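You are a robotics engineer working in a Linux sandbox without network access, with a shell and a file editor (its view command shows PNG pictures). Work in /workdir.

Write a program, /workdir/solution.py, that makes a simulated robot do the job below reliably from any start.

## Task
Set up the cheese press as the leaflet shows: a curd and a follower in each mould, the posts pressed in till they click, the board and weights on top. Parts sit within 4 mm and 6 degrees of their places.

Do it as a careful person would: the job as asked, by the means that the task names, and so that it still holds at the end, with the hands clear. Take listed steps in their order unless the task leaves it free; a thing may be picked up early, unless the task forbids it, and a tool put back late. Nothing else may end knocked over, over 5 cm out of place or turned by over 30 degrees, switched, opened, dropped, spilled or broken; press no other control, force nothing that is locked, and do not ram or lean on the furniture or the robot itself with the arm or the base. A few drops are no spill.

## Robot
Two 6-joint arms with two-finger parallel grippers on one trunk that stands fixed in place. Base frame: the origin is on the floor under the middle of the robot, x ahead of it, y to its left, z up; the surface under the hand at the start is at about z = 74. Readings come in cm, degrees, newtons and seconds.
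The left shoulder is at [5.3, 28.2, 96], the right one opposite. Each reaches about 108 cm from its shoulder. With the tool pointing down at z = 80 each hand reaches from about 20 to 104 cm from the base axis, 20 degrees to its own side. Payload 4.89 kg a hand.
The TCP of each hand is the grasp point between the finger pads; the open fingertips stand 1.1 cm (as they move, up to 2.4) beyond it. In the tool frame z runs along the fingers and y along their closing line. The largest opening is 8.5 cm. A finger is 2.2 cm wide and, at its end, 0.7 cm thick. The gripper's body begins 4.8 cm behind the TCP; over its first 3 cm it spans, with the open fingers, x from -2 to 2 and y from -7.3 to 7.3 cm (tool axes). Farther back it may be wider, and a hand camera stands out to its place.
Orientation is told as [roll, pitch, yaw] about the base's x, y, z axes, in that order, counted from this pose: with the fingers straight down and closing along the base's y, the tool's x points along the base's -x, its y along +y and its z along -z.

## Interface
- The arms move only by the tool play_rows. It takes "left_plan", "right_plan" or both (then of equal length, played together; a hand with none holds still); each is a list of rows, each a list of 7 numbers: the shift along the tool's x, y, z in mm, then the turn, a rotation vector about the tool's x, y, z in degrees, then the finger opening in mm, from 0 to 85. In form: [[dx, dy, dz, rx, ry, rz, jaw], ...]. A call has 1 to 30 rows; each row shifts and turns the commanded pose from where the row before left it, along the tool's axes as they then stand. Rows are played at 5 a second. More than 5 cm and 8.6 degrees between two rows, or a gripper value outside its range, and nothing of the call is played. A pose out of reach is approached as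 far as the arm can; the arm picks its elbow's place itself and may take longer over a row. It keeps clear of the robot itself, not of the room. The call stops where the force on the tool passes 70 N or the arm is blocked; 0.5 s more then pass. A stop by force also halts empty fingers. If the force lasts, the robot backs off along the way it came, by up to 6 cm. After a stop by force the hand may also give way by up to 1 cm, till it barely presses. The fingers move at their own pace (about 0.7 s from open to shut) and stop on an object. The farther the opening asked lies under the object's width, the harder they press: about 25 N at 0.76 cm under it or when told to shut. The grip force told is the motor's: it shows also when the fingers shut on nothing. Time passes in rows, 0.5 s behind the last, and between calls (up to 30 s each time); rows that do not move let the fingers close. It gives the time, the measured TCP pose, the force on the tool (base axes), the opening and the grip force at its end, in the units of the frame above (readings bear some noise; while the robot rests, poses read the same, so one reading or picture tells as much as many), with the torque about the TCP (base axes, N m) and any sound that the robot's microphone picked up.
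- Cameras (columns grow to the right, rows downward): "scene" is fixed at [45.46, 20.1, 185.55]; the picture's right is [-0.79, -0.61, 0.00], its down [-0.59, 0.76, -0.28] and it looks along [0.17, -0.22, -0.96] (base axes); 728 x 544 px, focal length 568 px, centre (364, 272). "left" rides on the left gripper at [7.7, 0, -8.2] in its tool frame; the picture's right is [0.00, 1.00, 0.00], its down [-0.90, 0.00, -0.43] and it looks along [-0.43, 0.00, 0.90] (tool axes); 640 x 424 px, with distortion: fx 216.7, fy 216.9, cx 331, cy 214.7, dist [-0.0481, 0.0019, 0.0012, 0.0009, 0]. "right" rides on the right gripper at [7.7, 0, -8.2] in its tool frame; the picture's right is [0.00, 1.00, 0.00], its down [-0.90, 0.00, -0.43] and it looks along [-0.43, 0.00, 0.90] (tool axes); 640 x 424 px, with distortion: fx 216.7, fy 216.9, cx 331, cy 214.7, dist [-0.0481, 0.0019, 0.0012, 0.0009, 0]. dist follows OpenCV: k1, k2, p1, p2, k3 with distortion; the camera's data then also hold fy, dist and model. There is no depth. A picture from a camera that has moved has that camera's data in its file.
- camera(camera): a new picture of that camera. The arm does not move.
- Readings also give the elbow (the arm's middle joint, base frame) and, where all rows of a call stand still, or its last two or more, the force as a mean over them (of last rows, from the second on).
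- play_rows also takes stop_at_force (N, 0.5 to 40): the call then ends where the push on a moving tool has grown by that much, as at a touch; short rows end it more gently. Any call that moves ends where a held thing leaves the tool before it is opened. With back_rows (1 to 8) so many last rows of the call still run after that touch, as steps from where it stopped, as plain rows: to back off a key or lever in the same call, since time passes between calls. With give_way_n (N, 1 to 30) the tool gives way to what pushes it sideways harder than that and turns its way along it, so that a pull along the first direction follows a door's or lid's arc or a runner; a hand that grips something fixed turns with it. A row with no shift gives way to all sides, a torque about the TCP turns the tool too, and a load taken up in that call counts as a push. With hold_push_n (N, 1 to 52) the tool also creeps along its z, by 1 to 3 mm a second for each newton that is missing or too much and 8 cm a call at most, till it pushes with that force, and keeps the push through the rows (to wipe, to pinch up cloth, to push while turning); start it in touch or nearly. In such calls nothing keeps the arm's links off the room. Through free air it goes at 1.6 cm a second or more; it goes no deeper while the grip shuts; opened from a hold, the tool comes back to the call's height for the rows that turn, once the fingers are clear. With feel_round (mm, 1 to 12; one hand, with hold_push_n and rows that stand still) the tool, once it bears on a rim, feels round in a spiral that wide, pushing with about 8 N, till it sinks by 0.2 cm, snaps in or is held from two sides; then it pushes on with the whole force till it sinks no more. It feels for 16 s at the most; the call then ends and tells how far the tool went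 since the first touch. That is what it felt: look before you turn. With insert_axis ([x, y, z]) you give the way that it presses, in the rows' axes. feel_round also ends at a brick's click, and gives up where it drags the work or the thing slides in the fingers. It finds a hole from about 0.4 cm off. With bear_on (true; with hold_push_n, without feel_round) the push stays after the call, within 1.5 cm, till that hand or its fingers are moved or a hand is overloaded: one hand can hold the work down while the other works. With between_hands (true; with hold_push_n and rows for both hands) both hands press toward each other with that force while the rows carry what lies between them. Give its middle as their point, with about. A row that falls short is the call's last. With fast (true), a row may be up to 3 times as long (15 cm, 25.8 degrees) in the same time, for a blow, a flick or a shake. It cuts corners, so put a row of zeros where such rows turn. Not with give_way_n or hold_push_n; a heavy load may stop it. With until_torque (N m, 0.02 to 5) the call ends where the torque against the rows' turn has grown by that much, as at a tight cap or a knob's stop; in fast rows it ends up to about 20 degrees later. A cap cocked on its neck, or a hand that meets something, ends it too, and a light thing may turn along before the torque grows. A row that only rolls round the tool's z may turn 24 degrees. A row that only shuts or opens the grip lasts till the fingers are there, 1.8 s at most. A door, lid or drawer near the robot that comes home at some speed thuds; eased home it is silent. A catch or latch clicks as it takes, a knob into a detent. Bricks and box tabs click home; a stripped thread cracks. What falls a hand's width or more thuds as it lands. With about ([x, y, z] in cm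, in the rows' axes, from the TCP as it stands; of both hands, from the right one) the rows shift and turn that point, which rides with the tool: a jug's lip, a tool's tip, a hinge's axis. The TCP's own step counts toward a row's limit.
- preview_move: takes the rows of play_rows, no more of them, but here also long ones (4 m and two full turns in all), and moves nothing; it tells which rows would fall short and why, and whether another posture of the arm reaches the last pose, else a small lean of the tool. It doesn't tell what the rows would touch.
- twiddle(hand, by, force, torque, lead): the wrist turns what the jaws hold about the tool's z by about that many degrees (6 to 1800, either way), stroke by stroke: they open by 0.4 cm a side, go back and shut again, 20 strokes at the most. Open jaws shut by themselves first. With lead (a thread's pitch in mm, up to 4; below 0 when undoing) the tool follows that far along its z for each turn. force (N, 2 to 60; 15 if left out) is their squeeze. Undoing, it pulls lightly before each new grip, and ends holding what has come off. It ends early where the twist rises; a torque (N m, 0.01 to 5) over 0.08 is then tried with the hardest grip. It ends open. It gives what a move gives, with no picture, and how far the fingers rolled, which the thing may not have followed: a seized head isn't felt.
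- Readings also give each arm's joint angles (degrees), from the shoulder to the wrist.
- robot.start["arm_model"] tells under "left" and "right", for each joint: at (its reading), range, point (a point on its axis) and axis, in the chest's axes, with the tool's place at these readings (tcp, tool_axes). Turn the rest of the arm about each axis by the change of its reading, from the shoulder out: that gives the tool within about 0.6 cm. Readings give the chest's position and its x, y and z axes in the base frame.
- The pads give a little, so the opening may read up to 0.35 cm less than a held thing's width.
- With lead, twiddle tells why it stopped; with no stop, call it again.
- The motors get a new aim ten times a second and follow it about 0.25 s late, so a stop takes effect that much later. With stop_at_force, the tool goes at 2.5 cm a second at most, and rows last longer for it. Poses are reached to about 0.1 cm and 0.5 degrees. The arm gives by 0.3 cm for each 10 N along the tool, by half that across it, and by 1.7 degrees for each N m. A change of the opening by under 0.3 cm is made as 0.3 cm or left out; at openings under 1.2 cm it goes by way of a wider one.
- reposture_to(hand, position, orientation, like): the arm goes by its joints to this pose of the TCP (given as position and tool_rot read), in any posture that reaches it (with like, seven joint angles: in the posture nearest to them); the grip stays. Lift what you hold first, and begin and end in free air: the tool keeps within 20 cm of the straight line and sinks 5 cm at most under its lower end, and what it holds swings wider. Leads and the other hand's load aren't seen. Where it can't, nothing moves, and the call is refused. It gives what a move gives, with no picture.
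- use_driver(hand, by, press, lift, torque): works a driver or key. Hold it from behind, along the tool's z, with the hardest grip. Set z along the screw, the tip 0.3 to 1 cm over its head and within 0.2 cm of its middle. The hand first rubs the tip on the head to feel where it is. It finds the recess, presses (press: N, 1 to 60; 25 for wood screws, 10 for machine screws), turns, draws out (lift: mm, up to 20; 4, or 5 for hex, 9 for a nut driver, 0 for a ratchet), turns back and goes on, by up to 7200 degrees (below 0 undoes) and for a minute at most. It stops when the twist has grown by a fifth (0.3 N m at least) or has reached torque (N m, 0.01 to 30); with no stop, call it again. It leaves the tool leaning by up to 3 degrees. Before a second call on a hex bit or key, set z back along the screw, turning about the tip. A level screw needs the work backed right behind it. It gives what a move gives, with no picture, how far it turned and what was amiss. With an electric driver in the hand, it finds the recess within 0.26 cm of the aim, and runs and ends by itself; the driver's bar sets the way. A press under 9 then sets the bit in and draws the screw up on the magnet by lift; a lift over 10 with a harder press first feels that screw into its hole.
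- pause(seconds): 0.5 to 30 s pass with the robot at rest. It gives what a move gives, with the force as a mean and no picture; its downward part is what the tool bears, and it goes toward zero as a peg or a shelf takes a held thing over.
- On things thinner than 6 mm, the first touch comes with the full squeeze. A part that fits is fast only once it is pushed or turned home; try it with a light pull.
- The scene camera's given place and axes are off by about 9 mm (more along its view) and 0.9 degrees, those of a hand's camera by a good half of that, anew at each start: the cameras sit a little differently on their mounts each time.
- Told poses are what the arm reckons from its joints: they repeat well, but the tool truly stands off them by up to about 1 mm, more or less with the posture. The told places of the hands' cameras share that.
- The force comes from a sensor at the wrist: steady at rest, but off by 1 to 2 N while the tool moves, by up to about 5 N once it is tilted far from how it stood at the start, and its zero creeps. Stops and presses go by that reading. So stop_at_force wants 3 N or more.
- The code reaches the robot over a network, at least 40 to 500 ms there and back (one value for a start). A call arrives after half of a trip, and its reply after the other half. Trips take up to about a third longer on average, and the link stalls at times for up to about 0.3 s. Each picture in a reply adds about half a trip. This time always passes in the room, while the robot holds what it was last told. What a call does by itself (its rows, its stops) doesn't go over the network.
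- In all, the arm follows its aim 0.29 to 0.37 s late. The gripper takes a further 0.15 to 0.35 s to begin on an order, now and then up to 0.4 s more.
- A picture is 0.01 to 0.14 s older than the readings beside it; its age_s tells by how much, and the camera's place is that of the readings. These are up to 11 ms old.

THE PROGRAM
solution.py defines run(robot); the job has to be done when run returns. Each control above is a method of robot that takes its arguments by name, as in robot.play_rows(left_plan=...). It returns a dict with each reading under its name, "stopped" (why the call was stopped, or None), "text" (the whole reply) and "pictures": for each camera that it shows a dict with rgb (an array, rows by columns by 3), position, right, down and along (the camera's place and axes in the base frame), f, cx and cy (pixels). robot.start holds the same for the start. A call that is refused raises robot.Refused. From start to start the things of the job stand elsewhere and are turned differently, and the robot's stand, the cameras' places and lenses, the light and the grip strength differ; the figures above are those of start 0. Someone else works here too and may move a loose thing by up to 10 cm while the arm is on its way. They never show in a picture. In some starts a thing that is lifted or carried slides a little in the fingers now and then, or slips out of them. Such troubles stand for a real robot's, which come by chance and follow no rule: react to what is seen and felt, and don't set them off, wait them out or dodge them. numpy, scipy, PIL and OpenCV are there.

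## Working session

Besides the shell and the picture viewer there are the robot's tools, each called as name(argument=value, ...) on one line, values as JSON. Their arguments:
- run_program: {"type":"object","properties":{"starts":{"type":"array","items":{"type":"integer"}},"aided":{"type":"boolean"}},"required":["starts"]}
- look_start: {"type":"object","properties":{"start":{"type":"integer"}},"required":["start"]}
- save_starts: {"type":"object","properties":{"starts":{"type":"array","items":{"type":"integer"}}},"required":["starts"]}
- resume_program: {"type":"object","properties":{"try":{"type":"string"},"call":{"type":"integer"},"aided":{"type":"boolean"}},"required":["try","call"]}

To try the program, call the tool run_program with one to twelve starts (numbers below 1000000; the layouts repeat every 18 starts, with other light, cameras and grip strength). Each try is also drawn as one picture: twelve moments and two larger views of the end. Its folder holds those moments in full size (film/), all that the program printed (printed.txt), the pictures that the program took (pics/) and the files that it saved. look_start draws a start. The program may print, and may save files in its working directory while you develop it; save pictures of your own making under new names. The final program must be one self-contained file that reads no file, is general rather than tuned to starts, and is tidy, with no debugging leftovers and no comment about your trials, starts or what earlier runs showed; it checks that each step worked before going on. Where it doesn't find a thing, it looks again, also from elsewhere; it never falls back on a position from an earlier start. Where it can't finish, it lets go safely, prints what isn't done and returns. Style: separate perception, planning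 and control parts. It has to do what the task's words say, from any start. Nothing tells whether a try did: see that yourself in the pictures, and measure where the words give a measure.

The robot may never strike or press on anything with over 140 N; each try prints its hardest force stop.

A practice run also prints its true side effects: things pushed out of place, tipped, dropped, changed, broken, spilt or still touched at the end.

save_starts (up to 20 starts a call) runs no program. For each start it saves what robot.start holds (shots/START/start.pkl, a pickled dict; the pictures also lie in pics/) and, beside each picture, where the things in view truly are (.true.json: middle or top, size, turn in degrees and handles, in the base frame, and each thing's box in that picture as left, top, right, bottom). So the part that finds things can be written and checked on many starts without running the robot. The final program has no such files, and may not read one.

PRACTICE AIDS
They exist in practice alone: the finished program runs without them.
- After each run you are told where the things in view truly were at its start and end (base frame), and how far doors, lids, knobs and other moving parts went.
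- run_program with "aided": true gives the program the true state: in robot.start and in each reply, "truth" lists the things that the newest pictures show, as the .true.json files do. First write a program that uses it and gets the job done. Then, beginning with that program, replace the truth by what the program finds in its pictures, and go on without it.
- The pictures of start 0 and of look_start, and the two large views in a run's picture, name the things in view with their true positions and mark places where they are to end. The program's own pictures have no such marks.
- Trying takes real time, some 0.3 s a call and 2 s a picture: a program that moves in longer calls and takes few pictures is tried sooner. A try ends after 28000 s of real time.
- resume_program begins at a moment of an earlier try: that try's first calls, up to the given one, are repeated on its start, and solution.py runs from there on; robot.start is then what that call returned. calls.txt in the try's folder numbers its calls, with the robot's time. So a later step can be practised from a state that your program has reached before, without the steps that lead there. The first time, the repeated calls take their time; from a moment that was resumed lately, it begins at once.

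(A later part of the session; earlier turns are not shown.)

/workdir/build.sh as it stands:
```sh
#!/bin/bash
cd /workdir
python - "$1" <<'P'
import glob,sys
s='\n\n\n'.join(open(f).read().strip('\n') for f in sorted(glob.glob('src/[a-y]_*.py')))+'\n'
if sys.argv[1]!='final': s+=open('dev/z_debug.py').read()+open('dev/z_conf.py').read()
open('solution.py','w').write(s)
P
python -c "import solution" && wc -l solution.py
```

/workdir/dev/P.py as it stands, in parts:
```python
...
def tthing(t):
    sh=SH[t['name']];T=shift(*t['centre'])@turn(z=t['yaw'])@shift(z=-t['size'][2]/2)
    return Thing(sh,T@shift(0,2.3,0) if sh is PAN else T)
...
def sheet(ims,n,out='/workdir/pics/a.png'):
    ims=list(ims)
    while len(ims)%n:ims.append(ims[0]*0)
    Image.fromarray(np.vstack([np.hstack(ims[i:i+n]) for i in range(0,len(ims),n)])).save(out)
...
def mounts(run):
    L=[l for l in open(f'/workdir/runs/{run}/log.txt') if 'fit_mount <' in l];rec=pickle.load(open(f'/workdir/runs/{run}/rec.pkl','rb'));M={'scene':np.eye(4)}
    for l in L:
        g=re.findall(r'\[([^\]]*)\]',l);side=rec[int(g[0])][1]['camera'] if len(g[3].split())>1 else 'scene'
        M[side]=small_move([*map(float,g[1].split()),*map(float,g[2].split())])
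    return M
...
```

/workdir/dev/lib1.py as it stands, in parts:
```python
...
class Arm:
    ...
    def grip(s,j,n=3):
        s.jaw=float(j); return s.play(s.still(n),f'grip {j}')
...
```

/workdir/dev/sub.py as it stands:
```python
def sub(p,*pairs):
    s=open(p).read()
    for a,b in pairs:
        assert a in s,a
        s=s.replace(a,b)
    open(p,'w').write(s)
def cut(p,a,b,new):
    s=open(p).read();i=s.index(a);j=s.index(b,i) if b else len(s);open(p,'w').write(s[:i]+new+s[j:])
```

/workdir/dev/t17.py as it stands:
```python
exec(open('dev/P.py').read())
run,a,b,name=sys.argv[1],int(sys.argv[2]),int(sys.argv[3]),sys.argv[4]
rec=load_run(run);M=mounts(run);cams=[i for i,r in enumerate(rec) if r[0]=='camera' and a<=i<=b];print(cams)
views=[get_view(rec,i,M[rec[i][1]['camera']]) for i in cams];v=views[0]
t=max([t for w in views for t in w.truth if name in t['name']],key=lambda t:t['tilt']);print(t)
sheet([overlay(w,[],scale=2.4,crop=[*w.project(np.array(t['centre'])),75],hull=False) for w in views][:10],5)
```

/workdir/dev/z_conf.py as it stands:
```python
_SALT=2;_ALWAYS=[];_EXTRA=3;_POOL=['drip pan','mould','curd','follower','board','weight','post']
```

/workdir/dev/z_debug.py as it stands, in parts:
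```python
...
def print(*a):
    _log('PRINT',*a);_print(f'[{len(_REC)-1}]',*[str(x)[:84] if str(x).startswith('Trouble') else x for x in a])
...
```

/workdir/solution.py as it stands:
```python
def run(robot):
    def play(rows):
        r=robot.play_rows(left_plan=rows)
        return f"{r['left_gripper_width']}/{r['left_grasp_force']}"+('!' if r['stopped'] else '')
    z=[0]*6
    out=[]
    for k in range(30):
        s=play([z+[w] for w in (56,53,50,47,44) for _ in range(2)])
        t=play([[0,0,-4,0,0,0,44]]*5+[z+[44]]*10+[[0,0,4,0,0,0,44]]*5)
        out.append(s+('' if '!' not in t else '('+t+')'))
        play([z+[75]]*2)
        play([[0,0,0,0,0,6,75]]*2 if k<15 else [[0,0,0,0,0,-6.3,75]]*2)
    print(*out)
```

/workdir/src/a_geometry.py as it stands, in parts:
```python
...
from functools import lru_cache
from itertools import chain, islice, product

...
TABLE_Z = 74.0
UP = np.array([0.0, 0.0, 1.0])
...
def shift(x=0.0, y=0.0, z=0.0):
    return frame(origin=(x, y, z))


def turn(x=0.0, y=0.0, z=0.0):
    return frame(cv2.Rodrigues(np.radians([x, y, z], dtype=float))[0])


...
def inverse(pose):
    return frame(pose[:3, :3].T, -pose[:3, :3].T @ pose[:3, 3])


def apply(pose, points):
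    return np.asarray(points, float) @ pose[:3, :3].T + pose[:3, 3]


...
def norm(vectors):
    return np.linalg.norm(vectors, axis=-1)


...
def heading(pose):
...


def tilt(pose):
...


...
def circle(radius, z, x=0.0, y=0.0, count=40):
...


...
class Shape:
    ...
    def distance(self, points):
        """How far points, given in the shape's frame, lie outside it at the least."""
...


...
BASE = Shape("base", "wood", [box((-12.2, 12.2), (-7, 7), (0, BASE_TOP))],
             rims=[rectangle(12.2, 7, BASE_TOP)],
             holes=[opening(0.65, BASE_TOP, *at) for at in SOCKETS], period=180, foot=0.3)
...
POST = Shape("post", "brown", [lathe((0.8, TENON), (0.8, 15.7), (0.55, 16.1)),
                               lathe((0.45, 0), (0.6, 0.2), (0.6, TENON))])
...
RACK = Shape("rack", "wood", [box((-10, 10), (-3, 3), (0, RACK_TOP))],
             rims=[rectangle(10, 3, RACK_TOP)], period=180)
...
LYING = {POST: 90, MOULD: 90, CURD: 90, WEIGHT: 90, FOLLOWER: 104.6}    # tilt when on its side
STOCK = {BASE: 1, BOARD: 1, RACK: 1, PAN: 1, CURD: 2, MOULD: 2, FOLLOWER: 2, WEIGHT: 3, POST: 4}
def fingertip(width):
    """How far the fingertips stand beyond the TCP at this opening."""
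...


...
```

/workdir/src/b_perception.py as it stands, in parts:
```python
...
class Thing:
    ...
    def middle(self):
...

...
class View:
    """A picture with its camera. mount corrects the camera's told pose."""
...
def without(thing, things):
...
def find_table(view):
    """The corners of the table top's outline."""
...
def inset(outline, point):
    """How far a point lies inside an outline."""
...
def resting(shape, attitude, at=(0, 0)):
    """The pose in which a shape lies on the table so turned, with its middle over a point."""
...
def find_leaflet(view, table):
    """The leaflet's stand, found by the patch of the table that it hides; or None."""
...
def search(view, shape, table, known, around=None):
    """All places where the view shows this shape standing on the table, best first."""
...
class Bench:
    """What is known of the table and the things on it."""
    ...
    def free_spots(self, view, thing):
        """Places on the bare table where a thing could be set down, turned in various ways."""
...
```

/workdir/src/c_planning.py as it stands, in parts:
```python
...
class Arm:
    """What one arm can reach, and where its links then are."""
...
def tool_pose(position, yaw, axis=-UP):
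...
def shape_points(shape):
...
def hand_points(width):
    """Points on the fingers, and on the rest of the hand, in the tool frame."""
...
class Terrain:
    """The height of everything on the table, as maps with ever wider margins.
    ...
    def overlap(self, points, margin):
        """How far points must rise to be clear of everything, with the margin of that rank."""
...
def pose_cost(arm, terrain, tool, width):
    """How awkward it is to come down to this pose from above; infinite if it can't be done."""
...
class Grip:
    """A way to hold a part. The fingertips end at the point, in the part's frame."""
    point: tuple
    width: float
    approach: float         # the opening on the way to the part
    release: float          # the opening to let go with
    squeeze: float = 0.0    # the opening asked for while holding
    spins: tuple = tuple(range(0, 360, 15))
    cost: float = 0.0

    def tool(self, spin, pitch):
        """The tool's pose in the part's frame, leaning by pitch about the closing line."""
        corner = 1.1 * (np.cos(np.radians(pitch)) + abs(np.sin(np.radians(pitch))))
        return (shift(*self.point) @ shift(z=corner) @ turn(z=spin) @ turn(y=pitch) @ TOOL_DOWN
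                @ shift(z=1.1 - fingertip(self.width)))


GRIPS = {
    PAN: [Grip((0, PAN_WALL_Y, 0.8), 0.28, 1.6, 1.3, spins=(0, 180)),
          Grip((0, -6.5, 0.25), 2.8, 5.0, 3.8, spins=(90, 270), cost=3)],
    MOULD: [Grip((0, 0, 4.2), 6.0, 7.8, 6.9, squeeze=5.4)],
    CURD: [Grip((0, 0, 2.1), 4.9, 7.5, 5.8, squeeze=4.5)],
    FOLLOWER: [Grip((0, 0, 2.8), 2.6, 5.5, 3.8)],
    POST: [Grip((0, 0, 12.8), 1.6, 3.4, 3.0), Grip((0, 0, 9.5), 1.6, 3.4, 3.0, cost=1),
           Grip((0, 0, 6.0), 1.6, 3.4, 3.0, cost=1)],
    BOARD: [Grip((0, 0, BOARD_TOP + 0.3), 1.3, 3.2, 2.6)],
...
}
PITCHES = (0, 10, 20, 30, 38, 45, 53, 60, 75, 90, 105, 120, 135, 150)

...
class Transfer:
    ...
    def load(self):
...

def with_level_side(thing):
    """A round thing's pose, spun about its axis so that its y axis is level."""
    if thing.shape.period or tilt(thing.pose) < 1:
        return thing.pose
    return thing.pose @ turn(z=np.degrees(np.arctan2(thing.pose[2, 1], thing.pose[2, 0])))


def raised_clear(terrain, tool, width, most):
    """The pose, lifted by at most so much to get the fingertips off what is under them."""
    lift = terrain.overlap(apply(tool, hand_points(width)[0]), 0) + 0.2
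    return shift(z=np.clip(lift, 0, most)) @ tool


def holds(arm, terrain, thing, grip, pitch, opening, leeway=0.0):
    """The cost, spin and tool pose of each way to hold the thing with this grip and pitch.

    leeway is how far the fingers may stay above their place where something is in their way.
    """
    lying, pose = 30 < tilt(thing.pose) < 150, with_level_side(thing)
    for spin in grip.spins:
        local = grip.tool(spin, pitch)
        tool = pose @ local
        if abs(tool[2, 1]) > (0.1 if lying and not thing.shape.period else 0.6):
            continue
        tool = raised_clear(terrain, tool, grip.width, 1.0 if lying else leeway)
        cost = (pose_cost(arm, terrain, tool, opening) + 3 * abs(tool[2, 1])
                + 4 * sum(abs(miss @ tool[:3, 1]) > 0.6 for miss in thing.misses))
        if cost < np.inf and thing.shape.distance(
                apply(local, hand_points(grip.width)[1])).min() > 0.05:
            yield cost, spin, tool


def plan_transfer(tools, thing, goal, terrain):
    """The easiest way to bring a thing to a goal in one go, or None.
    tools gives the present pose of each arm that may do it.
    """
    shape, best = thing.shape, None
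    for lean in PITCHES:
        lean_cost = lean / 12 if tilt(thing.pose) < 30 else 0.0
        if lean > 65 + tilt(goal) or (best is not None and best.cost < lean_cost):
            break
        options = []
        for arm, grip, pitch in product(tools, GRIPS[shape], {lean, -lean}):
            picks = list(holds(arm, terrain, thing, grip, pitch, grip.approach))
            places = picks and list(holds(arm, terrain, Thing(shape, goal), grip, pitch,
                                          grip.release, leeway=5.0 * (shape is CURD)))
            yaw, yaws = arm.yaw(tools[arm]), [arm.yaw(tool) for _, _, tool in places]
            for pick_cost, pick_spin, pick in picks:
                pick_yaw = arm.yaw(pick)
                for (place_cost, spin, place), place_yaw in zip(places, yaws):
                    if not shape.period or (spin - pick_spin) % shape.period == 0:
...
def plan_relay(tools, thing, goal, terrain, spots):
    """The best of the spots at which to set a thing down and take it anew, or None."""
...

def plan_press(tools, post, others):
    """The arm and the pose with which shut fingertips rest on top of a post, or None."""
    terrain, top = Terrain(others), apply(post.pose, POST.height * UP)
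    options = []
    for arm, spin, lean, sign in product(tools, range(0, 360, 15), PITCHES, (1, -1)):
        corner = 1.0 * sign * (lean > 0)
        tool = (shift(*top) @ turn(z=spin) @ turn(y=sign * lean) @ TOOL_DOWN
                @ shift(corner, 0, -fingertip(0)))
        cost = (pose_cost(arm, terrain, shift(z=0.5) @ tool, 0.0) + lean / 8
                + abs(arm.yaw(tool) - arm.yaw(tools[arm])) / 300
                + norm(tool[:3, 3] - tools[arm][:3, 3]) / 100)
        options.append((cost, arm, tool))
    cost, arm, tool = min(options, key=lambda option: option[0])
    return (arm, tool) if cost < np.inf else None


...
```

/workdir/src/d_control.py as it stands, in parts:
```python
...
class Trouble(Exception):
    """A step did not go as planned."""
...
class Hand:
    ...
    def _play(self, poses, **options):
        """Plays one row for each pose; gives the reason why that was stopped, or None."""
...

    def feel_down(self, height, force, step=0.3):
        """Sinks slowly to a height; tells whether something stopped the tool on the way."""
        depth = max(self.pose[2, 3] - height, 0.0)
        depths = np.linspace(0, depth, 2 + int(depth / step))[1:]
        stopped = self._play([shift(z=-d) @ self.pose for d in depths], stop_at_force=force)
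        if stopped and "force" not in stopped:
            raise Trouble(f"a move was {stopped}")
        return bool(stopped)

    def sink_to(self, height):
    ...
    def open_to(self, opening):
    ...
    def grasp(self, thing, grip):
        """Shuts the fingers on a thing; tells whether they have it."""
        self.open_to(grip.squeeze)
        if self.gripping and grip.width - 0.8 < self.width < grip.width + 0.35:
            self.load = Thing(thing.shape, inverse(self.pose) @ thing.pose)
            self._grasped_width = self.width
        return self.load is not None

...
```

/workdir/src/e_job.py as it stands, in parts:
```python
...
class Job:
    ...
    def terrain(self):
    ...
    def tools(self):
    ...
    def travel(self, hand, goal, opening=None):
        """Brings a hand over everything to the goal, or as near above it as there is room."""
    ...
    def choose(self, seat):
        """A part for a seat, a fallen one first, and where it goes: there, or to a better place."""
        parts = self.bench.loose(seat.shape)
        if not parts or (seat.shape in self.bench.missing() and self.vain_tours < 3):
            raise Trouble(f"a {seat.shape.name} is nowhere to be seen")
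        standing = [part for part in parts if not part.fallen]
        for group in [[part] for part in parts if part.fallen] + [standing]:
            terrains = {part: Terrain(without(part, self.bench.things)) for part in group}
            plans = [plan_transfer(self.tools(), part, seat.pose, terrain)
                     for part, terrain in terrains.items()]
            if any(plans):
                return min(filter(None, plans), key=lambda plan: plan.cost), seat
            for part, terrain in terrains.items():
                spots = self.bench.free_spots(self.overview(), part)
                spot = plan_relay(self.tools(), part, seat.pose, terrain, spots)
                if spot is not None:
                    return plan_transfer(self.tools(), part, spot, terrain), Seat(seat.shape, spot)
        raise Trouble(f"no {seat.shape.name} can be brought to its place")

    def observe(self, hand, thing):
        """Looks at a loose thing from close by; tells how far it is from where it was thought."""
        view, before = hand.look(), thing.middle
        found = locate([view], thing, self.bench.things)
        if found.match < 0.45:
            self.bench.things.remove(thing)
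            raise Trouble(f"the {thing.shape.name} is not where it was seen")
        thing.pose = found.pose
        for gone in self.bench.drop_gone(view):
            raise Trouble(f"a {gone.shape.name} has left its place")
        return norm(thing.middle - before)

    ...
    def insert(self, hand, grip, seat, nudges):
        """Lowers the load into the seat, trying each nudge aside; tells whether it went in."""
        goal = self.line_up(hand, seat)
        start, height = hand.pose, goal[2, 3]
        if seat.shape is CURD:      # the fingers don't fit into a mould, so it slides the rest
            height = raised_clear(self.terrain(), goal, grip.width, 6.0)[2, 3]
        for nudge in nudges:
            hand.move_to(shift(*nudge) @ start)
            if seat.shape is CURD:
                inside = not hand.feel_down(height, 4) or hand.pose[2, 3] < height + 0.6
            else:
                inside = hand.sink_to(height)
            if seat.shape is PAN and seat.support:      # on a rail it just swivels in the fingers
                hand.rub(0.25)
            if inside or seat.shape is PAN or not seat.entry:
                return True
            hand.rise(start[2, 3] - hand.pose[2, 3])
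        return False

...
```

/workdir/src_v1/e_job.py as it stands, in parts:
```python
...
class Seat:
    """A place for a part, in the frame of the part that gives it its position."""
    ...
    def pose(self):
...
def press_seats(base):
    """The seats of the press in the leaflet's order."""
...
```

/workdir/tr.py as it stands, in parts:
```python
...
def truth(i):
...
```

```bash
cd /workdir; python - <<'E'
import sys;sys.path.insert(0,'dev')
from sub import *
sub('src/c_planning.py',('    squeeze: float = 0.0    # the opening asked for while holding\n','    closing: tuple = (0,)   # the openings asked for in turn; small steps spare a soft part\n'),('squeeze=5.4','closing=(5.4,)'),('squeeze=4.5','closing=(5.6, 5.3, 5.0, 4.7, 4.4)'))
sub('src/d_control.py',('        self.open_to(grip.squeeze)\n','        for opening in grip.closing:\n            self.open_to(opening)\n'))
E
./build.sh; cat dev/t22.py; python dev/t17.py 017_start17 374 403 post; ./lq 017_start17 373 403 "best_of" | cut -c1-150
```

```text
2099 solution.py
exec(open('dev/P.py').read())
import solution as S, pickle
rec=load_run(sys.argv[1]);stop=int(sys.argv[2])
class Over(BaseException):pass
class R:
    start=rec[0][2];Refused=KeyError;i=0
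    def nxt(s,name,k):
        s.i+=1
        if s.i>=stop or rec[s.i][0]!=name or set(k)!=set(rec[s.i][1]):
            s.k=k;raise Over
        return rec[s.i][2]
    def camera(s,**k):return s.nxt('camera',k)
    def play_rows(s,**k):return s.nxt('play_rows',k)
r=R()
job=S.Job(r)
try:job.build()
except Over:print('stopped at',r.i)
pickle.dump([(t.shape.name,t.pose) for t in job.bench.things],open('/tmp/things.pkl','wb'))
for t in job.bench.things:
    if t.shape is S.POST: print(t.pose, job.terrain().overlap(t.pose[None,:3,3],0))
print(np.array(list(r.k.values())[0]))
[376, 379, 381, 383, 385, 389, 391, 393, 395, 397, 399, 401, 403]
{'name': 'press post', 'centre': [64.3, 3.2, 74.8], 'size': [1.6, 1.6, 16.1], 'yaw': 89.0, 'tilt': 90, 'foot_top_z': [73.7, 75.9]}
[373] l put/travel 3 [70.27,9.04,96.77] [0.1,0.1,-19.2] F [0.0,0.5,-0.6] w 0.0 26.9 STOP TEST DROP row 7/16
[373] PRINT Trouble: a move was TEST DROP row 7/16.
[374] l rise/move_to 6 [70.26,9.03,101.75] [0.1,0.1,-19.2] F [0.0,-0.2,-0.2] w 0.0 26.5 
[395] right_way_round < find_stray post m0.90 at [64.25 3.29 74.81] t90.2 ERR [-0.05 0.09 0.01] tilt 90
[395] find_stray < add_stray post m0.90 at [64.25 3.29 74.81] t90.2 ERR [-0.05 0.09 0.01] tilt 90
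[401] right_way_round < study post m0.96 at [64.3 3.28 74.82] t90.2 ERR [0. 0.08 0.02] tilt 90
[403] plan_relay < choose None
[403] PRINT Trouble: no post can be brought to its place.
```

View /workdir/pics/a.png

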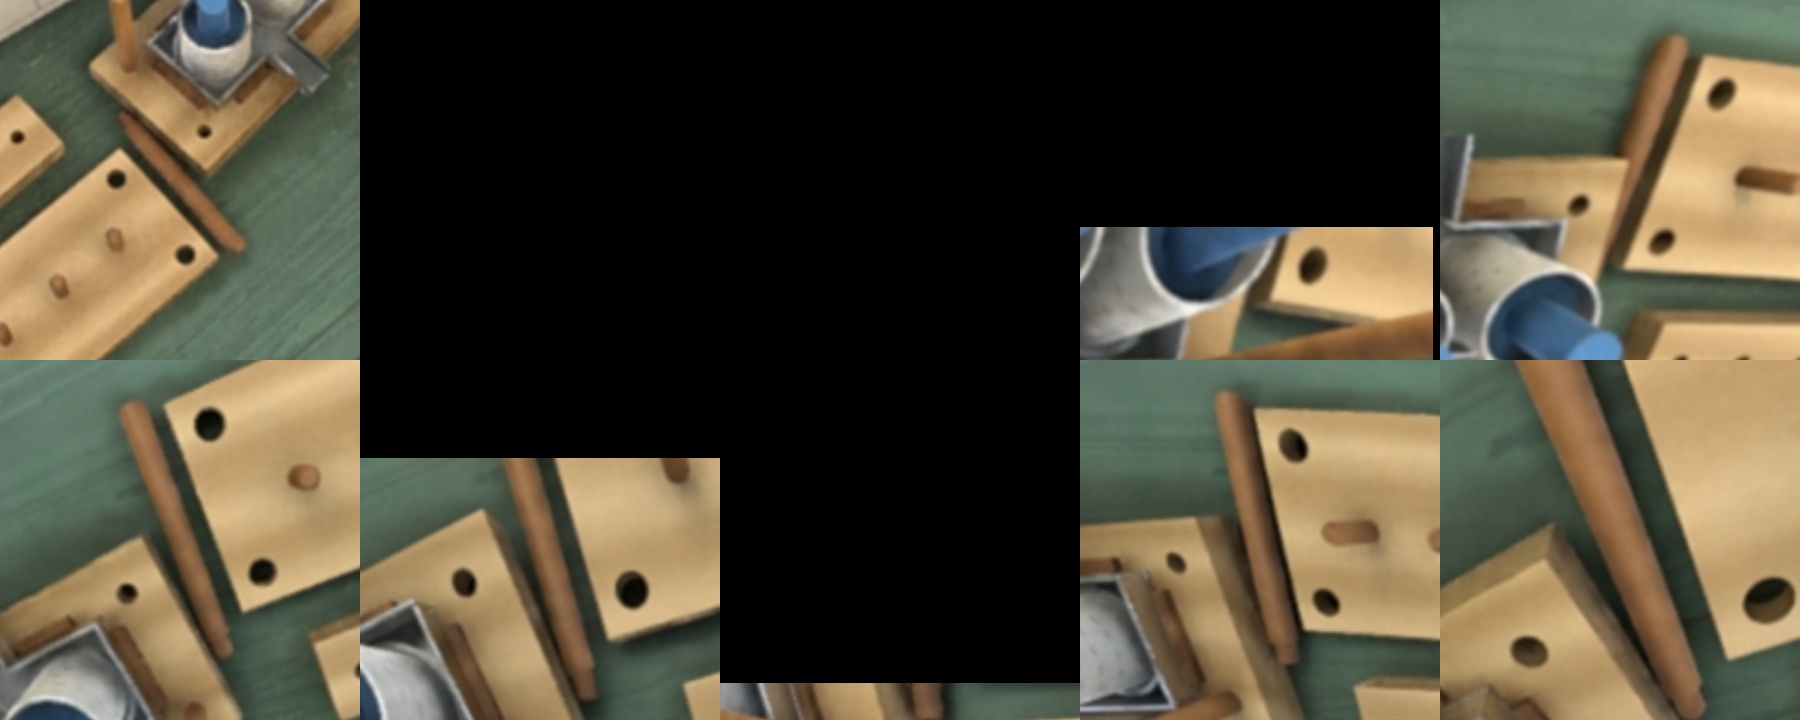

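```bash
cd /workdir; cat dev/t3.py | head -30; ls shots | tr '\n' ' '; echo; python - <<'E'
import glob,re,collections
n=0;C=collections.Counter()
for f in sorted(glob.glob('runs/0*/log.txt')):
    run=f.split('/')[1]
    if run<'005':continue
    L=open(f).read().split('\n')
    if len(L)<300:continue
    n+=1;name=None;ev=[]
    for l in L:
        m=re.search(r'locate < observe (.*?) m\d',l)
        if m:name=m[1]
        if 'PRINT Trouble' in l and ('left the tool' in l or 'slipped' in l):ev.append(name);C[name]+=1
    if ev:print(run,ev)
print(n,C)
E
```

```text
exec(open('dev/P.py').read())
from tr import truth
for i in map(int,sys.argv[1:]):
    s=pickle.load(open(f'shots/{i}/start.pkl','rb'));T=[tthing(t) for t in truth(i)]
    t0=time.time();v=View(s['pictures']['scene'],np.eye(4));tab=find_table(v);T.append(find_leaflet(v,tab))
    po=[t for t in T if t.shape is POST];c=np.mean([p.pose[:3,3] for p in po],0);T.append(Thing(RACK,shift(*c[:2],74)@turn(z=heading(po[0].pose))))
    arms=[Arm(s,x) for x in('left','right')];tools={a:a.home for a in arms}
    B=[t for t in T if t.shape is BASE][0].pose;done=[];line=''
    socks=sorted(SOCKETS,key=lambda h:-norm(apply(B,[*h,0])-arms[0].shoulder))
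    for sh,goals in ((PAN,[shift(z=3)]),(MOULD,[shift(x,0,3.4) for x in RINGS]),(CURD,[shift(x,0,3.8) for x in RINGS]),(FOLLOWER,[shift(x,0,7.8) for x in RINGS]),(POST,[shift(*h,1.5) for h in socks]),(BOARD,[shift(z=13.6)]),(WEIGHT,[shift(x,0,15) for x in PEGS])):
        line+=' '+sh.name[:4]
        for g in goals:
            ps=[p for p in (plan_transfer(tools,t,B@g,Terrain(without(t,T))) for t in T if t.shape is sh and t not in done) if p]
            if not ps: line+=' NONE';t=[t for t in T if t.shape is sh and t not in done][0]
            else: p=min(ps,key=lambda p:p.cost);t=p.thing;line+=f" {p.arm.side[0]}{180-tilt(p.place):.0f}{'s' if p.grip.cost else ''}/{p.cost:.0f}"
            t.pose=B@g;done.append(t)
            if sh is POST: a,tl=plan_press(tools,t,T);line+=f'({a.side[0]}{180-tilt(tl):.0f})'
    print(i,line,round(time.time()-t0))
0 1 10 11 12 13 14 15 16 17 2 3 4 5 6 7 8 9 
007_start14 ['curd']
007_start6 ['mould']
007_start7 ['weight']
009_start1 ['follower']
009_start14 ['drip pan', 'drip pan', 'follower', 'post']
009_start15 ['follower']
009_start6 ['curd', 'follower', 'weight', 'weight']
011_start1 ['curd', 'follower', 'post']
011_start14 ['weight']
012_start2 ['curd', 'weight']
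013_start7 ['weight']
013_start8 ['weight', 'weight', 'weight']
017_start13 ['curd', 'curd', 'weight', 'weight']
017_start17 ['curd']
27 Counter({'weight': 11, 'curd': 7, 'follower': 5, 'drip pan': 2, 'post': 2, 'mould': 1})
```

```bash
cd /workdir; python - <<'E'
import sys;sys.path.insert(0,'dev')
from sub import *
sub('src/c_planning.py',('def plan_press(','''def ways_out(thing, others, table):
    """Shifts by which a thing can slide along the table into the open, the best first."""
    def room(points):
        return np.min([other.distance(points) for other in others], axis=0)

    def merit(way):
        return min(room(grip_points + way).max(), 8) - 0.2 * norm(way)

    def is_free(way):
        return (room(surface + way).min() > -0.3 - 0.08 * norm(way)
                and inset(table, thing.middle + way) > min(8, inset(table, thing.middle)))

    surface = apply(thing.pose, shape_points(thing.shape))
    grip_points = apply(thing.pose, [grip.point for grip in GRIPS[thing.shape]])
    ways = [np.zeros(3)]
    for angle in range(0, 360, 90 if thing.shape is POST else 15):
        ahead = turn(z=heading(with_level_side(thing)) + angle)[:3, 0]
        ways += sorted(takewhile(is_free, np.outer(range(1, 16), ahead)), key=merit)[-1:]
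    return list(takewhile(np.any, sorted(ways, key=merit, reverse=True)))


def plan_shove(tools, thing, others, table):
    """How shut fingertips push a hemmed-in thing free: the arm, its first pose and its shift."""
    before, after = Terrain([thing, *others]), Terrain(others)
    axes = np.vstack([-UP, circle(0.3, -1, count=8), circle(0.7, -1, count=8)])
    for way in ways_out(thing, others, table):
        course = np.degrees(np.arctan2(way[1], way[0]))
        track = shift(*thing.middle[:2], TABLE_Z) @ turn(z=course)
        rear = apply(inverse(track) @ thing.pose, thing.shape.corners)[:, 0].min()
        options = []
        for arm, aside, yaw, axis in product(tools, (0, 0.5, -0.5), range(0, 360, 90), axes):
            tool = track @ tool_pose((rear - 2.5, aside, 0), yaw, axis) @ shift(z=-fingertip(0))
            tool = shift(z=TABLE_Z + 0.35 - apply(tool, hand_points(0.0)[0])[:, 2].min()) @ tool
            cost = pose_cost(arm, before, tool, 0.0) + 2 * abs(aside) + norm(axis[:2])
            if cost < np.inf:
                cost += max(pose_cost(arm, after, shift(*share * way) @ tool, 0.0)
                            for share in np.linspace(0, 1 + 1.5 / norm(way), 12))
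                options.append((cost, arm, tool))
        cost, arm, tool = min(options, key=lambda option: option[0], default=(np.inf, None, None))
        if cost < np.inf:
            return arm, tool, way * (1 + 1.5 / norm(way))
    return None


def plan_press('''),
('''    POST: [Grip((0, 0, 12.8), 1.6, 3.4, 3.0), Grip((0, 0, 9.5), 1.6, 3.4, 3.0, cost=1),
           Grip((0, 0, 6.0), 1.6, 3.4, 3.0, cost=1)],''','''    POST: [Grip((0, 0, height), 1.6, 3.4, 3.0, cost=cost)
           for height, cost in ((12.8, 0), (9.5, 1), (6.0, 1))],'''))
sub('src/a_geometry.py',('import chain, islice, product','import chain, islice, product, takewhile'))
sub('src/d_control.py',('''    def feel_down(self, height, force, step=0.3):
        """Sinks slowly to a height; tells whether something stopped the tool on the way."""
        depth = max(self.pose[2, 3] - height, 0.0)
        depths = np.linspace(0, depth, 2 + int(depth / step))[1:]
        stopped = self._play([shift(z=-d) @ self.pose for d in depths], stop_at_force=force)
        if stopped and "force" not in stopped:
            raise Trouble(f"a move was {stopped}")
        return bool(stopped)
''','''    def feel_along(self, way, force, step):
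        """Shifts the tool slowly; tells whether something stopped it on the way."""
        shares = np.linspace(0, 1, 2 + int(norm(way) / step))[1:]
        stopped = self._play([shift(*s * way) @ self.pose for s in shares], stop_at_force=force)
        if stopped and "force" not in stopped:
            raise Trouble(f"a move was {stopped}")
        return bool(stopped)

    def feel_down(self, height, force, step=0.3):
        return self.feel_along(min(height - self.pose[2, 3], 0.0) * UP, force, step)
'''))
sub('src/e_job.py',('''                    return plan_transfer(self.tools(), part, spot, terrain), Seat(seat.shape, spot)
''','''                    return plan_transfer(self.tools(), part, spot, terrain), Seat(seat.shape, spot)
            if any(map(self.shove, group)):
                raise Trouble(f"a {seat.shape.name} was hemmed in and had to be pushed free")
'''),('''    def observe(self, hand''','''    def shove(self, thing):
        """Pushes a thing along the table to where it can be taken; tells if there was a way."""
        plan = plan_shove(self.tools(), thing, without(thing, self.bench.things), self.bench.table)
        if plan is None:
            return False
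        hand, (_, start, way) = self.hands[plan[0]], plan
        self.travel(hand, start, opening=0.0)
        if not hand.feel_down(start[2, 3], 5, step=0.5):
            hand.feel_along(way, 8, step=0.5)
            thing.pose = shift(*(hand.pose - start)[:2, 3]) @ thing.pose
        self.travel(hand, hand.pose)
        return True

    def observe(self, hand'''))
E
cat > dev/t27.py <<'E'
exec(open('dev/P.py').read())
from tr import truth
import collections
# t27 name count starts : planning coverage for fallen parts
shape={s.name:s for s in STOCK}[sys.argv[1]];C=collections.Counter()
for i in map(int,sys.argv[3:]):
    g=np.random.default_rng(i)
    s=pickle.load(open(f'shots/{i}/start.pkl','rb'));T=[tthing(t) for t in truth(i)]
    v=View(s['pictures']['scene'],np.eye(4));bench=Bench(v);tab=bench.table;T.append(find_leaflet(v,tab))
    po=[t for t in T if t.shape is POST];c=np.mean([p.pose[:3,3] for p in po],0);T.append(Thing(RACK,shift(*c[:2],74)@turn(z=heading(po[0].pose))))
    arms=[Arm(s,x) for x in('left','right')];tools={a:a.home for a in arms}
    base=Seat(BASE,np.eye(4),thing=[t for t in T if t.shape is BASE][0]);seats=press_seats(base);last=[x for x in seats if x.shape is shape][-1];done=[]
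    for x in seats:
        t=[t for t in T if t.shape is x.shape and t not in done][0];done.append(t)
        if x is last:break
        t.pose=x.pose;x.thing=t
    others=without(t,T);src=t.middle;room=lambda p:min(o.distance(apply(p,shape_points(shape))).min() for o in others)
    n=0
    while n<int(sys.argv[2]):
        lying=shape is POST or g.random()<.6
        att=turn(z=g.uniform(0,360))@turn(y=LYING[shape]*lying);p=resting(shape,att,(src+g.random()*(last.pose[:3,3]-src))[:2]+g.normal(0,5,2))
        if room(p)<0.02 or inset(tab,p[:3,3])<5:continue
        for _ in range(int(g.uniform(0,60))):
            q=shift(*.15*att[:3,1])@p
            if room(q)<0.02 or inset(tab,q[:3,3])<5:break
            p=q
        n+=1;th=Thing(shape,p);ter=Terrain(others);res='';t0=time.time()
        for k in range(3):
            if plan_transfer(tools,th,last.pose,ter):res+='direct';break
            if plan_relay(tools,th,last.pose,ter,bench.free_spots(v,th)) is not None:res+='relay';break
            sh=plan_shove(tools,th,others,tab)
            if not sh:res+='NONE';break
            res+='shove ';th.pose=shift(*sh[2]*(1-1.5/norm(sh[2])))@th.pose
        C[res]+=1
        if res not in('direct','relay'):print(i,Thing(shape,p).middle,p[:2,2],'room %.1f'%room(p),res,th.middle[:2],round(time.time()-t0),flush=True)
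print(dict(C))
E
./build.sh; (timeout 550 python dev/t27.py post 6 0 1 2 3 4 5 6 7 8 > /tmp/a.txt 2>&1 & timeout 550 python dev/t27.py post 6 17 9 10 11 12 13 14 15 16 > /tmp/b.txt 2>&1; wait); cat /tmp/a.txt /tmp/b.txt
```

```text
2160 solution.py
0 [73.96  7.44 74.8 ] [ 0.99 -0.12] room 0.1 shove NONE [74.95  7.32] 32
0 [77.66 14.57 74.8 ] [-0.15 -0.99] room 0.0 shove relay [77.21 11.61] 21
1 [63.05 -8.22 74.8 ] [0.03 1.  ] room 1.4 shove direct [ 62.71 -20.22] 22
2 [66.44 10.75 74.8 ] [-0.03 -1.  ] room 0.1 NONE [66.44 10.75] 14
2 [76.13 12.64 74.8 ] [0.21 0.98] room 1.4 shove direct [79.27 27.31] 14
3 [73.8  15.57 74.8 ] [-0.41  0.91] room 0.0 NONE [73.8  15.57] 22
3 [57.9   8.22 74.8 ] [-1.   -0.06] room 0.2 NONE [57.9   8.22] 22
4 [73.3  10.89 74.8 ] [-1. -0.] room 0.1 NONE [73.3  10.89] 22
4 [79.37 21.52 74.8 ] [ 0.21 -0.98] room 0.1 NONE [79.37 21.52] 22
4 [92.91 12.77 74.8 ] [-0.06 -1.  ] room 0.5 shove relay [93.87 27.74] 29
4 [78.3  11.22 74.8 ] [-0.99 -0.11] room 0.0 shove direct [87.25 12.18] 20
4 [64.65 14.83 74.8 ] [ 1.   -0.07] room 0.1 NONE [64.65 14.83] 23
5 [79.42 15.23 74.8 ] [-1.    0.05] room 0.0 NONE [79.42 15.23] 20
5 [70.26 20.71 74.8 ] [0.93 0.37] room 0.1 shove NONE [69.33 20.34] 41
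5 [71.85 15.83 74.8 ] [-0.99  0.17] room 0.2 NONE [71.85 15.83] 20
6 [68.02 -2.08 74.8 ] [-0.01  1.  ] room 0.2 shove direct [67.96  2.92] 20
7 [68.21  9.4  74.8 ] [-0.99 -0.17] room 0.0 NONE [68.21  9.4 ] 19
8 [76.69  6.97 74.8 ] [-1.    0.09] room 0.1 NONE [76.69  6.97] 16
8 [62.51  0.32 74.8 ] [-0.32 -0.95] room 0.1 NONE [62.51  0.32] 14
17 [81.14 15.48 74.8 ] [-0.18  0.98] room 0.1 NONE [81.14 15.48] 15
9 [79.94 19.4  74.8 ] [-0.04  1.  ] room 0.1 shove NONE [79.97 18.4 ] 48
10 [95.03 21.73 74.8 ] [-0.02  1.  ] room 0.1 NONE [95.03 21.73] 17
10 [79.55 13.03 74.8 ] [-1.    0.07] room 0.0 shove NONE [93.52 12.07] 34
11 [82.57 -3.18 74.8 ] [-0.98  0.21] room 0.1 shove NONE [85.5  -3.81] 34
11 [76.88 -2.76 74.8 ] [-1.    0.04] room 0.1 shove NONE [84.87 -3.1 ] 37
11 [74.15 -2.82 74.8 ] [-0.94 -0.34] room 0.0 shove direct [64.75 -6.23] 18
12 [88.09 21.63 74.8 ] [0.37 0.93] room 0.1 NONE [88.09 21.63] 16
12 [72.15 17.26 74.8 ] [-0.96 -0.29] room 0.1 shove NONE [73.1  17.55] 34
13 [94.9  20.29 74.8 ] [-0.22 -0.98] room 1.6 NONE [94.9  20.29] 16
13 [73.87  8.92 74.8 ] [ 1.   -0.07] room 0.1 NONE [73.87  8.92] 17
14 [101.75  12.46  74.8 ] [-0.17 -0.99] room 3.8 shove NONE [102.73  12.29] 42
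14 [ 79.93 -10.78  74.8 ] [0.04 1.  ] room 1.7 shove direct [ 79.68 -17.77] 22
14 [105.58   3.49  74.8 ] [ 0.14 -0.99] room 2.2 NONE [105.58   3.49] 20
15 [77.63 12.15 74.8 ] [-1.    0.03] room 0.1 NONE [77.63 12.15] 18
15 [105.77  11.3   74.8 ] [-0.02 -1.  ] room 1.5 NONE [105.77  11.3 ] 18
```

```bash
cd /workdir; cat /tmp/a.txt /tmp/b.txt > dev/hem.txt; cat > dev/H.py <<'E'
exec(open('dev/P.py').read())
from tr import truth
@lru_cache(maxsize=None)
def scene(i,shape):
    s=pickle.load(open(f'shots/{i}/start.pkl','rb'));T=[tthing(t) for t in truth(i)]
    v=View(s['pictures']['scene'],np.eye(4));bench=Bench.__new__(Bench);bench.table=tab=find_table(v);T.append(find_leaflet(v,tab))
    po=[t for t in T if t.shape is POST];c=np.mean([p.pose[:3,3] for p in po],0);T.append(Thing(RACK,shift(*c[:2],74)@turn(z=heading(po[0].pose))))
    arms=[Arm(s,x) for x in('left','right')];tools={a:a.home for a in arms}
    base=Seat(BASE,np.eye(4),thing=[t for t in T if t.shape is BASE][0]);seats=press_seats(base);last=[x for x in seats if x.shape is shape][-1];done=[]
    for x in seats:
        t=[t for t in T if t.shape is x.shape and t not in done][0];done.append(t)
        if x is last:break
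        t.pose=x.pose;x.thing=t
    return tools,without(t,T),bench,v,last
def cases():
    for l in open('dev/hem.txt'):
        g=re.findall(r'\[([^\]]*)\]',l)
        if len(g)<2:continue
        m,d=([*map(float,x.split())] for x in g[:2])
        yield int(l.split()[0]),Thing(POST,resting(POST,turn(z=np.degrees(np.arctan2(d[1],d[0])))@turn(y=90),m)),l
def plot(i,th,text=''):
    tools,others,bench,v,last=scene(i,POST);im=np.full((240,240,3),40,'u1');P=lambda p:((p[:,1::-1]-th.middle[1::-1])*-6+120).astype('i4')
    cv2.fillConvexPoly(im,P(bench.table),(60,110,80))
    for o in sorted(others,key=lambda o:o.middle[2])+[th]:
        for so in o.shape.solids:cv2.fillConvexPoly(im,cv2.convexHull(P(apply(o.pose,so))),(255,0,0) if o is th else {BASE:(220,180,110),BOARD:(150,130,90),RACK:(190,150,150),POST:(0,0,0)}.get(o.shape,(200,200,220)))
    cv2.putText(im,text,(3,14),0,.5,(255,255,0));return im
E
python - <<'E'
exec(open('dev/H.py').read())
sheet([plot(i,t,f'{k} s{i}') for k,(i,t,l) in enumerate(cases()) if 'NONE' in l],7)
E
```

```text
(no output)
```

View /workdir/pics/a.png

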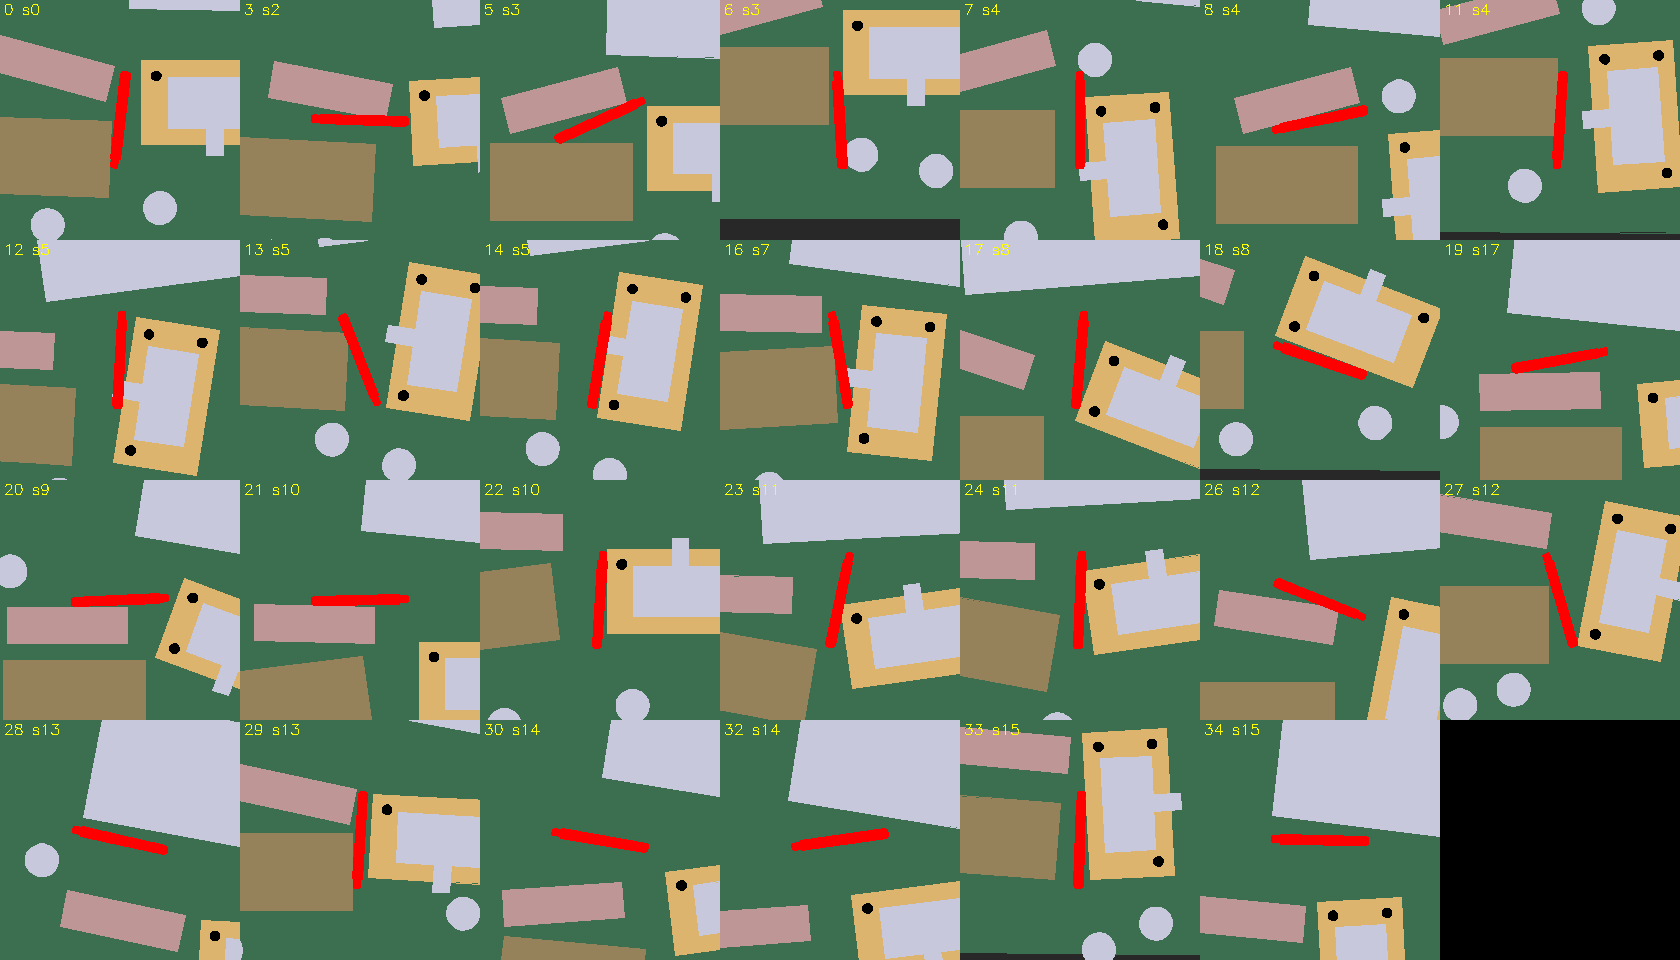

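```bash
cd /workdir; python - <<'E'
import sys;sys.path.insert(0,'dev')
from sub import *
cut('src/c_planning.py','def ways_out(','def plan_press(','''def hold_cost(arms, terrain, thing):
    """How awkward it is to take a thing from about straight above; infinite if it can't be done."""
    pitches = {sign * pitch for pitch in PITCHES for sign in (1, -1) if abs(pitch - tilt(thing.pose)) < 20}
    return min((cost + grip.cost for arm, grip, pitch in product(arms, grips(thing), pitches)
                for cost, _, _ in holds(arm, terrain, thing, grip, pitch, grip.approach)),
               default=np.inf)


def pushers(arms, terrain, thing, course):
    """The cost, arm and tool pose of each way to set shut fingertips down behind a thing."""
    track = shift(*thing.middle[:2], TABLE_Z) @ turn(z=course)
    rear = apply(inverse(track) @ thing.pose, thing.shape.corners)[:, 0].min()
    axes = np.vstack([-UP, circle(0.3, -1, count=8), circle(0.7, -1, count=8)])
    for aside, yaw, axis in product((0, 0.5, -0.5), range(0, 360, 90), axes):
        tool = tool_pose((0, aside, 0), yaw, axis) @ shift(z=-fingertip(0))
        fingers = apply(tool, hand_points(0.0)[0])
        lift = 0.35 - fingers[:, 2].min()
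        front = fingers[fingers[:, 2] + lift < 2 * (thing.middle[2] - TABLE_Z), 0].max()
        tool = track @ shift(rear - front - PUSH_GAP, 0, lift) @ tool
        for arm in arms:
            cost = pose_cost(arm, terrain, tool, 0.0) + 2 * abs(aside) + norm(axis[:2])
            if cost < np.inf:
                yield cost, arm, tool


def plan_shove(arms, thing, others, table):
    """How to push a hemmed-in thing free: the arm, its first pose and its shift; or None."""
    before, after = Terrain([thing, *others]), Terrain(others)
    least, best = np.inf, None
    for angle in range(0, 360, 90 if thing.shape is POST else 30):
        course = heading(with_level_side(thing)) + angle
        ahead, options = turn(z=course)[:3, 0], list(pushers(arms, before, thing, course))
        for distance in range(1, 17):
            moved = Thing(thing.shape, shift(*distance * ahead) @ thing.pose)
            surface, way = apply(moved.pose, shape_points(thing.shape)), (distance + PUSH_GAP) * ahead
            options = [(cost, arm, tool) for cost, arm, tool in options
                       if pose_cost(arm, after, shift(*way) @ tool, 0.0) < np.inf]
            if (not options or inset(table, moved.middle) < min(8, inset(table, thing.middle))
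                    or any(other.distance(surface).min() < -0.3 - 0.04 * distance for other in others)):
                break
            cost, arm, tool = min(options, key=lambda option: option[0])
            cost += hold_cost(arms, after, moved) + 0.1 * abs(distance - 6)
            if cost < least:
                least, best = cost, (arm, tool, way)
    return best


''')
sub('src/c_planning.py',('''PITCHES = (0, 10,''','''TIGHT_GRIPS = {
    POST: [Grip((0, 0, height), 1.6, 2.3, 3.0, spins=(0, 10, 170, 180, 190, 350), cost=4)
           for height in np.linspace(2.2, 15.2, 9)],
}
PUSH_GAP = 0.8
PITCHES = (0, 10,'''),
('''def with_level_side(''','''def grips(thing):
    return GRIPS[thing.shape] + (TIGHT_GRIPS.get(thing.shape, []) if thing.fallen else [])


def with_level_side('''),
('product(tools, GRIPS[shape], {lean, -lean})','product(tools, grips(thing), {lean, -lean})'),
('(0.1 if lying and not','(0.2 if lying and not'),
('''def raised_clear(terrain, tool, width, most):
    """The pose, lifted by at most so much to get the fingertips off what is under them."""
    lift = terrain.overlap(apply(tool, hand_points(width)[0]), 0) + 0.2
''','''def raised_clear(terrain, tool, widths, most):
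    """The pose, lifted by at most so much to get the fingertips off what is under them."""
    lift = max(terrain.overlap(apply(tool, hand_points(width)[0]), 0) for width in widths) + 0.2
'''),
('raised_clear(terrain, tool, grip.width, 1.0','raised_clear(terrain, tool, (grip.width, opening), 1.0'))
sub('src/e_job.py',('goal, grip.width, 6.0)','goal, [grip.width], 6.0)'))
E
cat > dev/t28.py <<'E'
exec(open('dev/H.py').read())
sel=[int(x) for x in sys.argv[3:]]
for k,(i,th,l) in [c for c in enumerate(cases()) if not sel or c[0] in sel][int(sys.argv[1])::int(sys.argv[2])]:
    tools,others,bench,v,last=scene(i,POST);ter=Terrain(others);res='';t0=time.time()
    for _ in range(3):
        if hold_cost(tools,ter,th)<np.inf:
            p=plan_transfer(tools,th,last.pose,ter)
            if p:res+=f'direct {p.grip.point[2]:.1f}';break
            if plan_relay(tools,th,last.pose,ter,bench.free_spots(v,th)) is not None:res+='relay';break
            res+='(hold) '
        sh=plan_shove(tools,th,others,bench.table)
        if not sh:res+='NONE';break
        res+=f'shove {norm(sh[2]):.0f} ';th.pose=shift(*sh[2]*(1-PUSH_GAP/norm(sh[2])))@th.pose
    print(k,res,round(time.time()-t0),end=' | ',flush=True)
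print()
E
./build.sh; (timeout 550 python dev/t28.py 0 2 > /tmp/a.txt 2>&1 & timeout 550 python dev/t28.py 1 2 > /tmp/b.txt 2>&1; wait); cat /tmp/a.txt /tmp/b.txt
```

```text
2172 solution.py
0 relay 15 | 2 direct 13.6 1 | 4 relay 25 | 6 relay 15 | 8 shove 4 relay 26 | 10 relay 27 | 12 NONE 2 | 14 shove 4 direct 15.2 4 | 16 relay 15 | 18 shove 14 direct 12.8 6 | 20 direct 2.2 1 | 22 direct 15.2 1 | 24 direct 15.2 1 | 26 direct 13.6 1 | 28 relay 14 | 30 NONE 7 | 32 NONE 2 | 34 NONE 2 | 
1 relay 14 | 3 relay 26 | 5 NONE 1 | 7 NONE 1 | 9 shove 14 relay 32 | 11 relay 17 | 13 direct 5.5 1 | 15 direct 15.2 1 | 17 relay 21 | 19 relay 19 | 21 relay 14 | 23 relay 16 | 25 shove 7 direct 12.8 5 | 27 direct 2.2 1 | 29 NONE 1 | 31 direct 8.7 1 | 33 direct 15.2 1 | 
```

```bash
cd /workdir; python - <<'E'
import sys;sys.path.insert(0,'dev')
from sub import *
cut('src/c_planning.py','TIGHT_GRIPS = {','PUSH_GAP','''TIGHT_GRIPS = {     # only good for laying a part down elsewhere
    POST: [Grip((0, 0, height), 1.6, 2.3, 3.0, spins=(0, 10, 170, 180, 190, 350), cost=4)
           for height in np.linspace(0.4, 14.5, 10)],
}
''')
cut('src/c_planning.py','def grips(','def with_level_side(','''def grips(shape, goal):
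    return GRIPS[shape] + (TIGHT_GRIPS.get(shape, []) if tilt(goal) > 45 else [])


''')
sub('src/c_planning.py',('product(tools, grips(thing), {','product(tools, grips(shape, goal), {'),
('''    pitches = {sign * pitch for pitch in PITCHES for sign in (1, -1) if abs(pitch - tilt(thing.pose)) < 20}
    return min((cost + grip.cost for arm, grip, pitch in product(arms, grips(thing), pitches)
                for cost, _, _ in holds(arm, terrain, thing, grip, pitch, grip.approach)),
               default=np.inf)''','''    leans = [lean for lean in PITCHES if abs(lean - tilt(thing.pose)) < 35]
    ways = product(arms, grips(thing.shape, thing.pose), leans, (1, -1))
    return min((cost + grip.cost for arm, grip, lean, sign in ways
                for cost, _, _ in holds(arm, terrain, thing, grip, sign * lean, grip.approach)),
               default=np.inf)'''))
sub('dev/t27.py',("if plan_relay(","if hold_cost(tools,ter,th)<np.inf and plan_relay("),('1-1.5/','1-PUSH_GAP/'))
E
./build.sh; ( (timeout 280 python dev/t27.py weight 4 0 2 4 6 8 10 12 14 16; timeout 280 python dev/t27.py curd 4 1 3 5 7 9 11 13 15 17) > /tmp/a.txt 2>&1 & (timeout 280 python dev/t27.py follower 4 1 3 5 7 9 11 13 15 17; timeout 280 python dev/t27.py mould 4 0 2 4 6 8 10 12 14 16) > /tmp/b.txt 2>&1; wait); cat /tmp/a.txt; echo; cat /tmp/b.txt
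```

```text
2173 solution.py
2 [56.69  3.48 76.75] [-0.49 -0.87] room 0.0 shove relay [56.59  9.48] 7
4 [91.07 -0.02 76.75] [-1.   -0.04] room 0.6 shove direct [91.37 -8.01] 2
{'direct': 31, 'shove relay': 1, 'shove direct': 1, 'relay': 3}
9 [85.04 -4.26 76.45] [ 0.2  -0.98] room 0.0 shove relay [ 80.34 -18.5 ] 4
11 [ 67.24 -22.9   76.45] [ 0.41 -0.91] room 0.2 shove direct [ 66.09 -33.84] 3
{'direct': 30, 'relay': 4, 'shove relay': 1, 'shove direct': 1}

{'direct': 33, 'relay': 3}
{'direct': 33, 'relay': 3}
```

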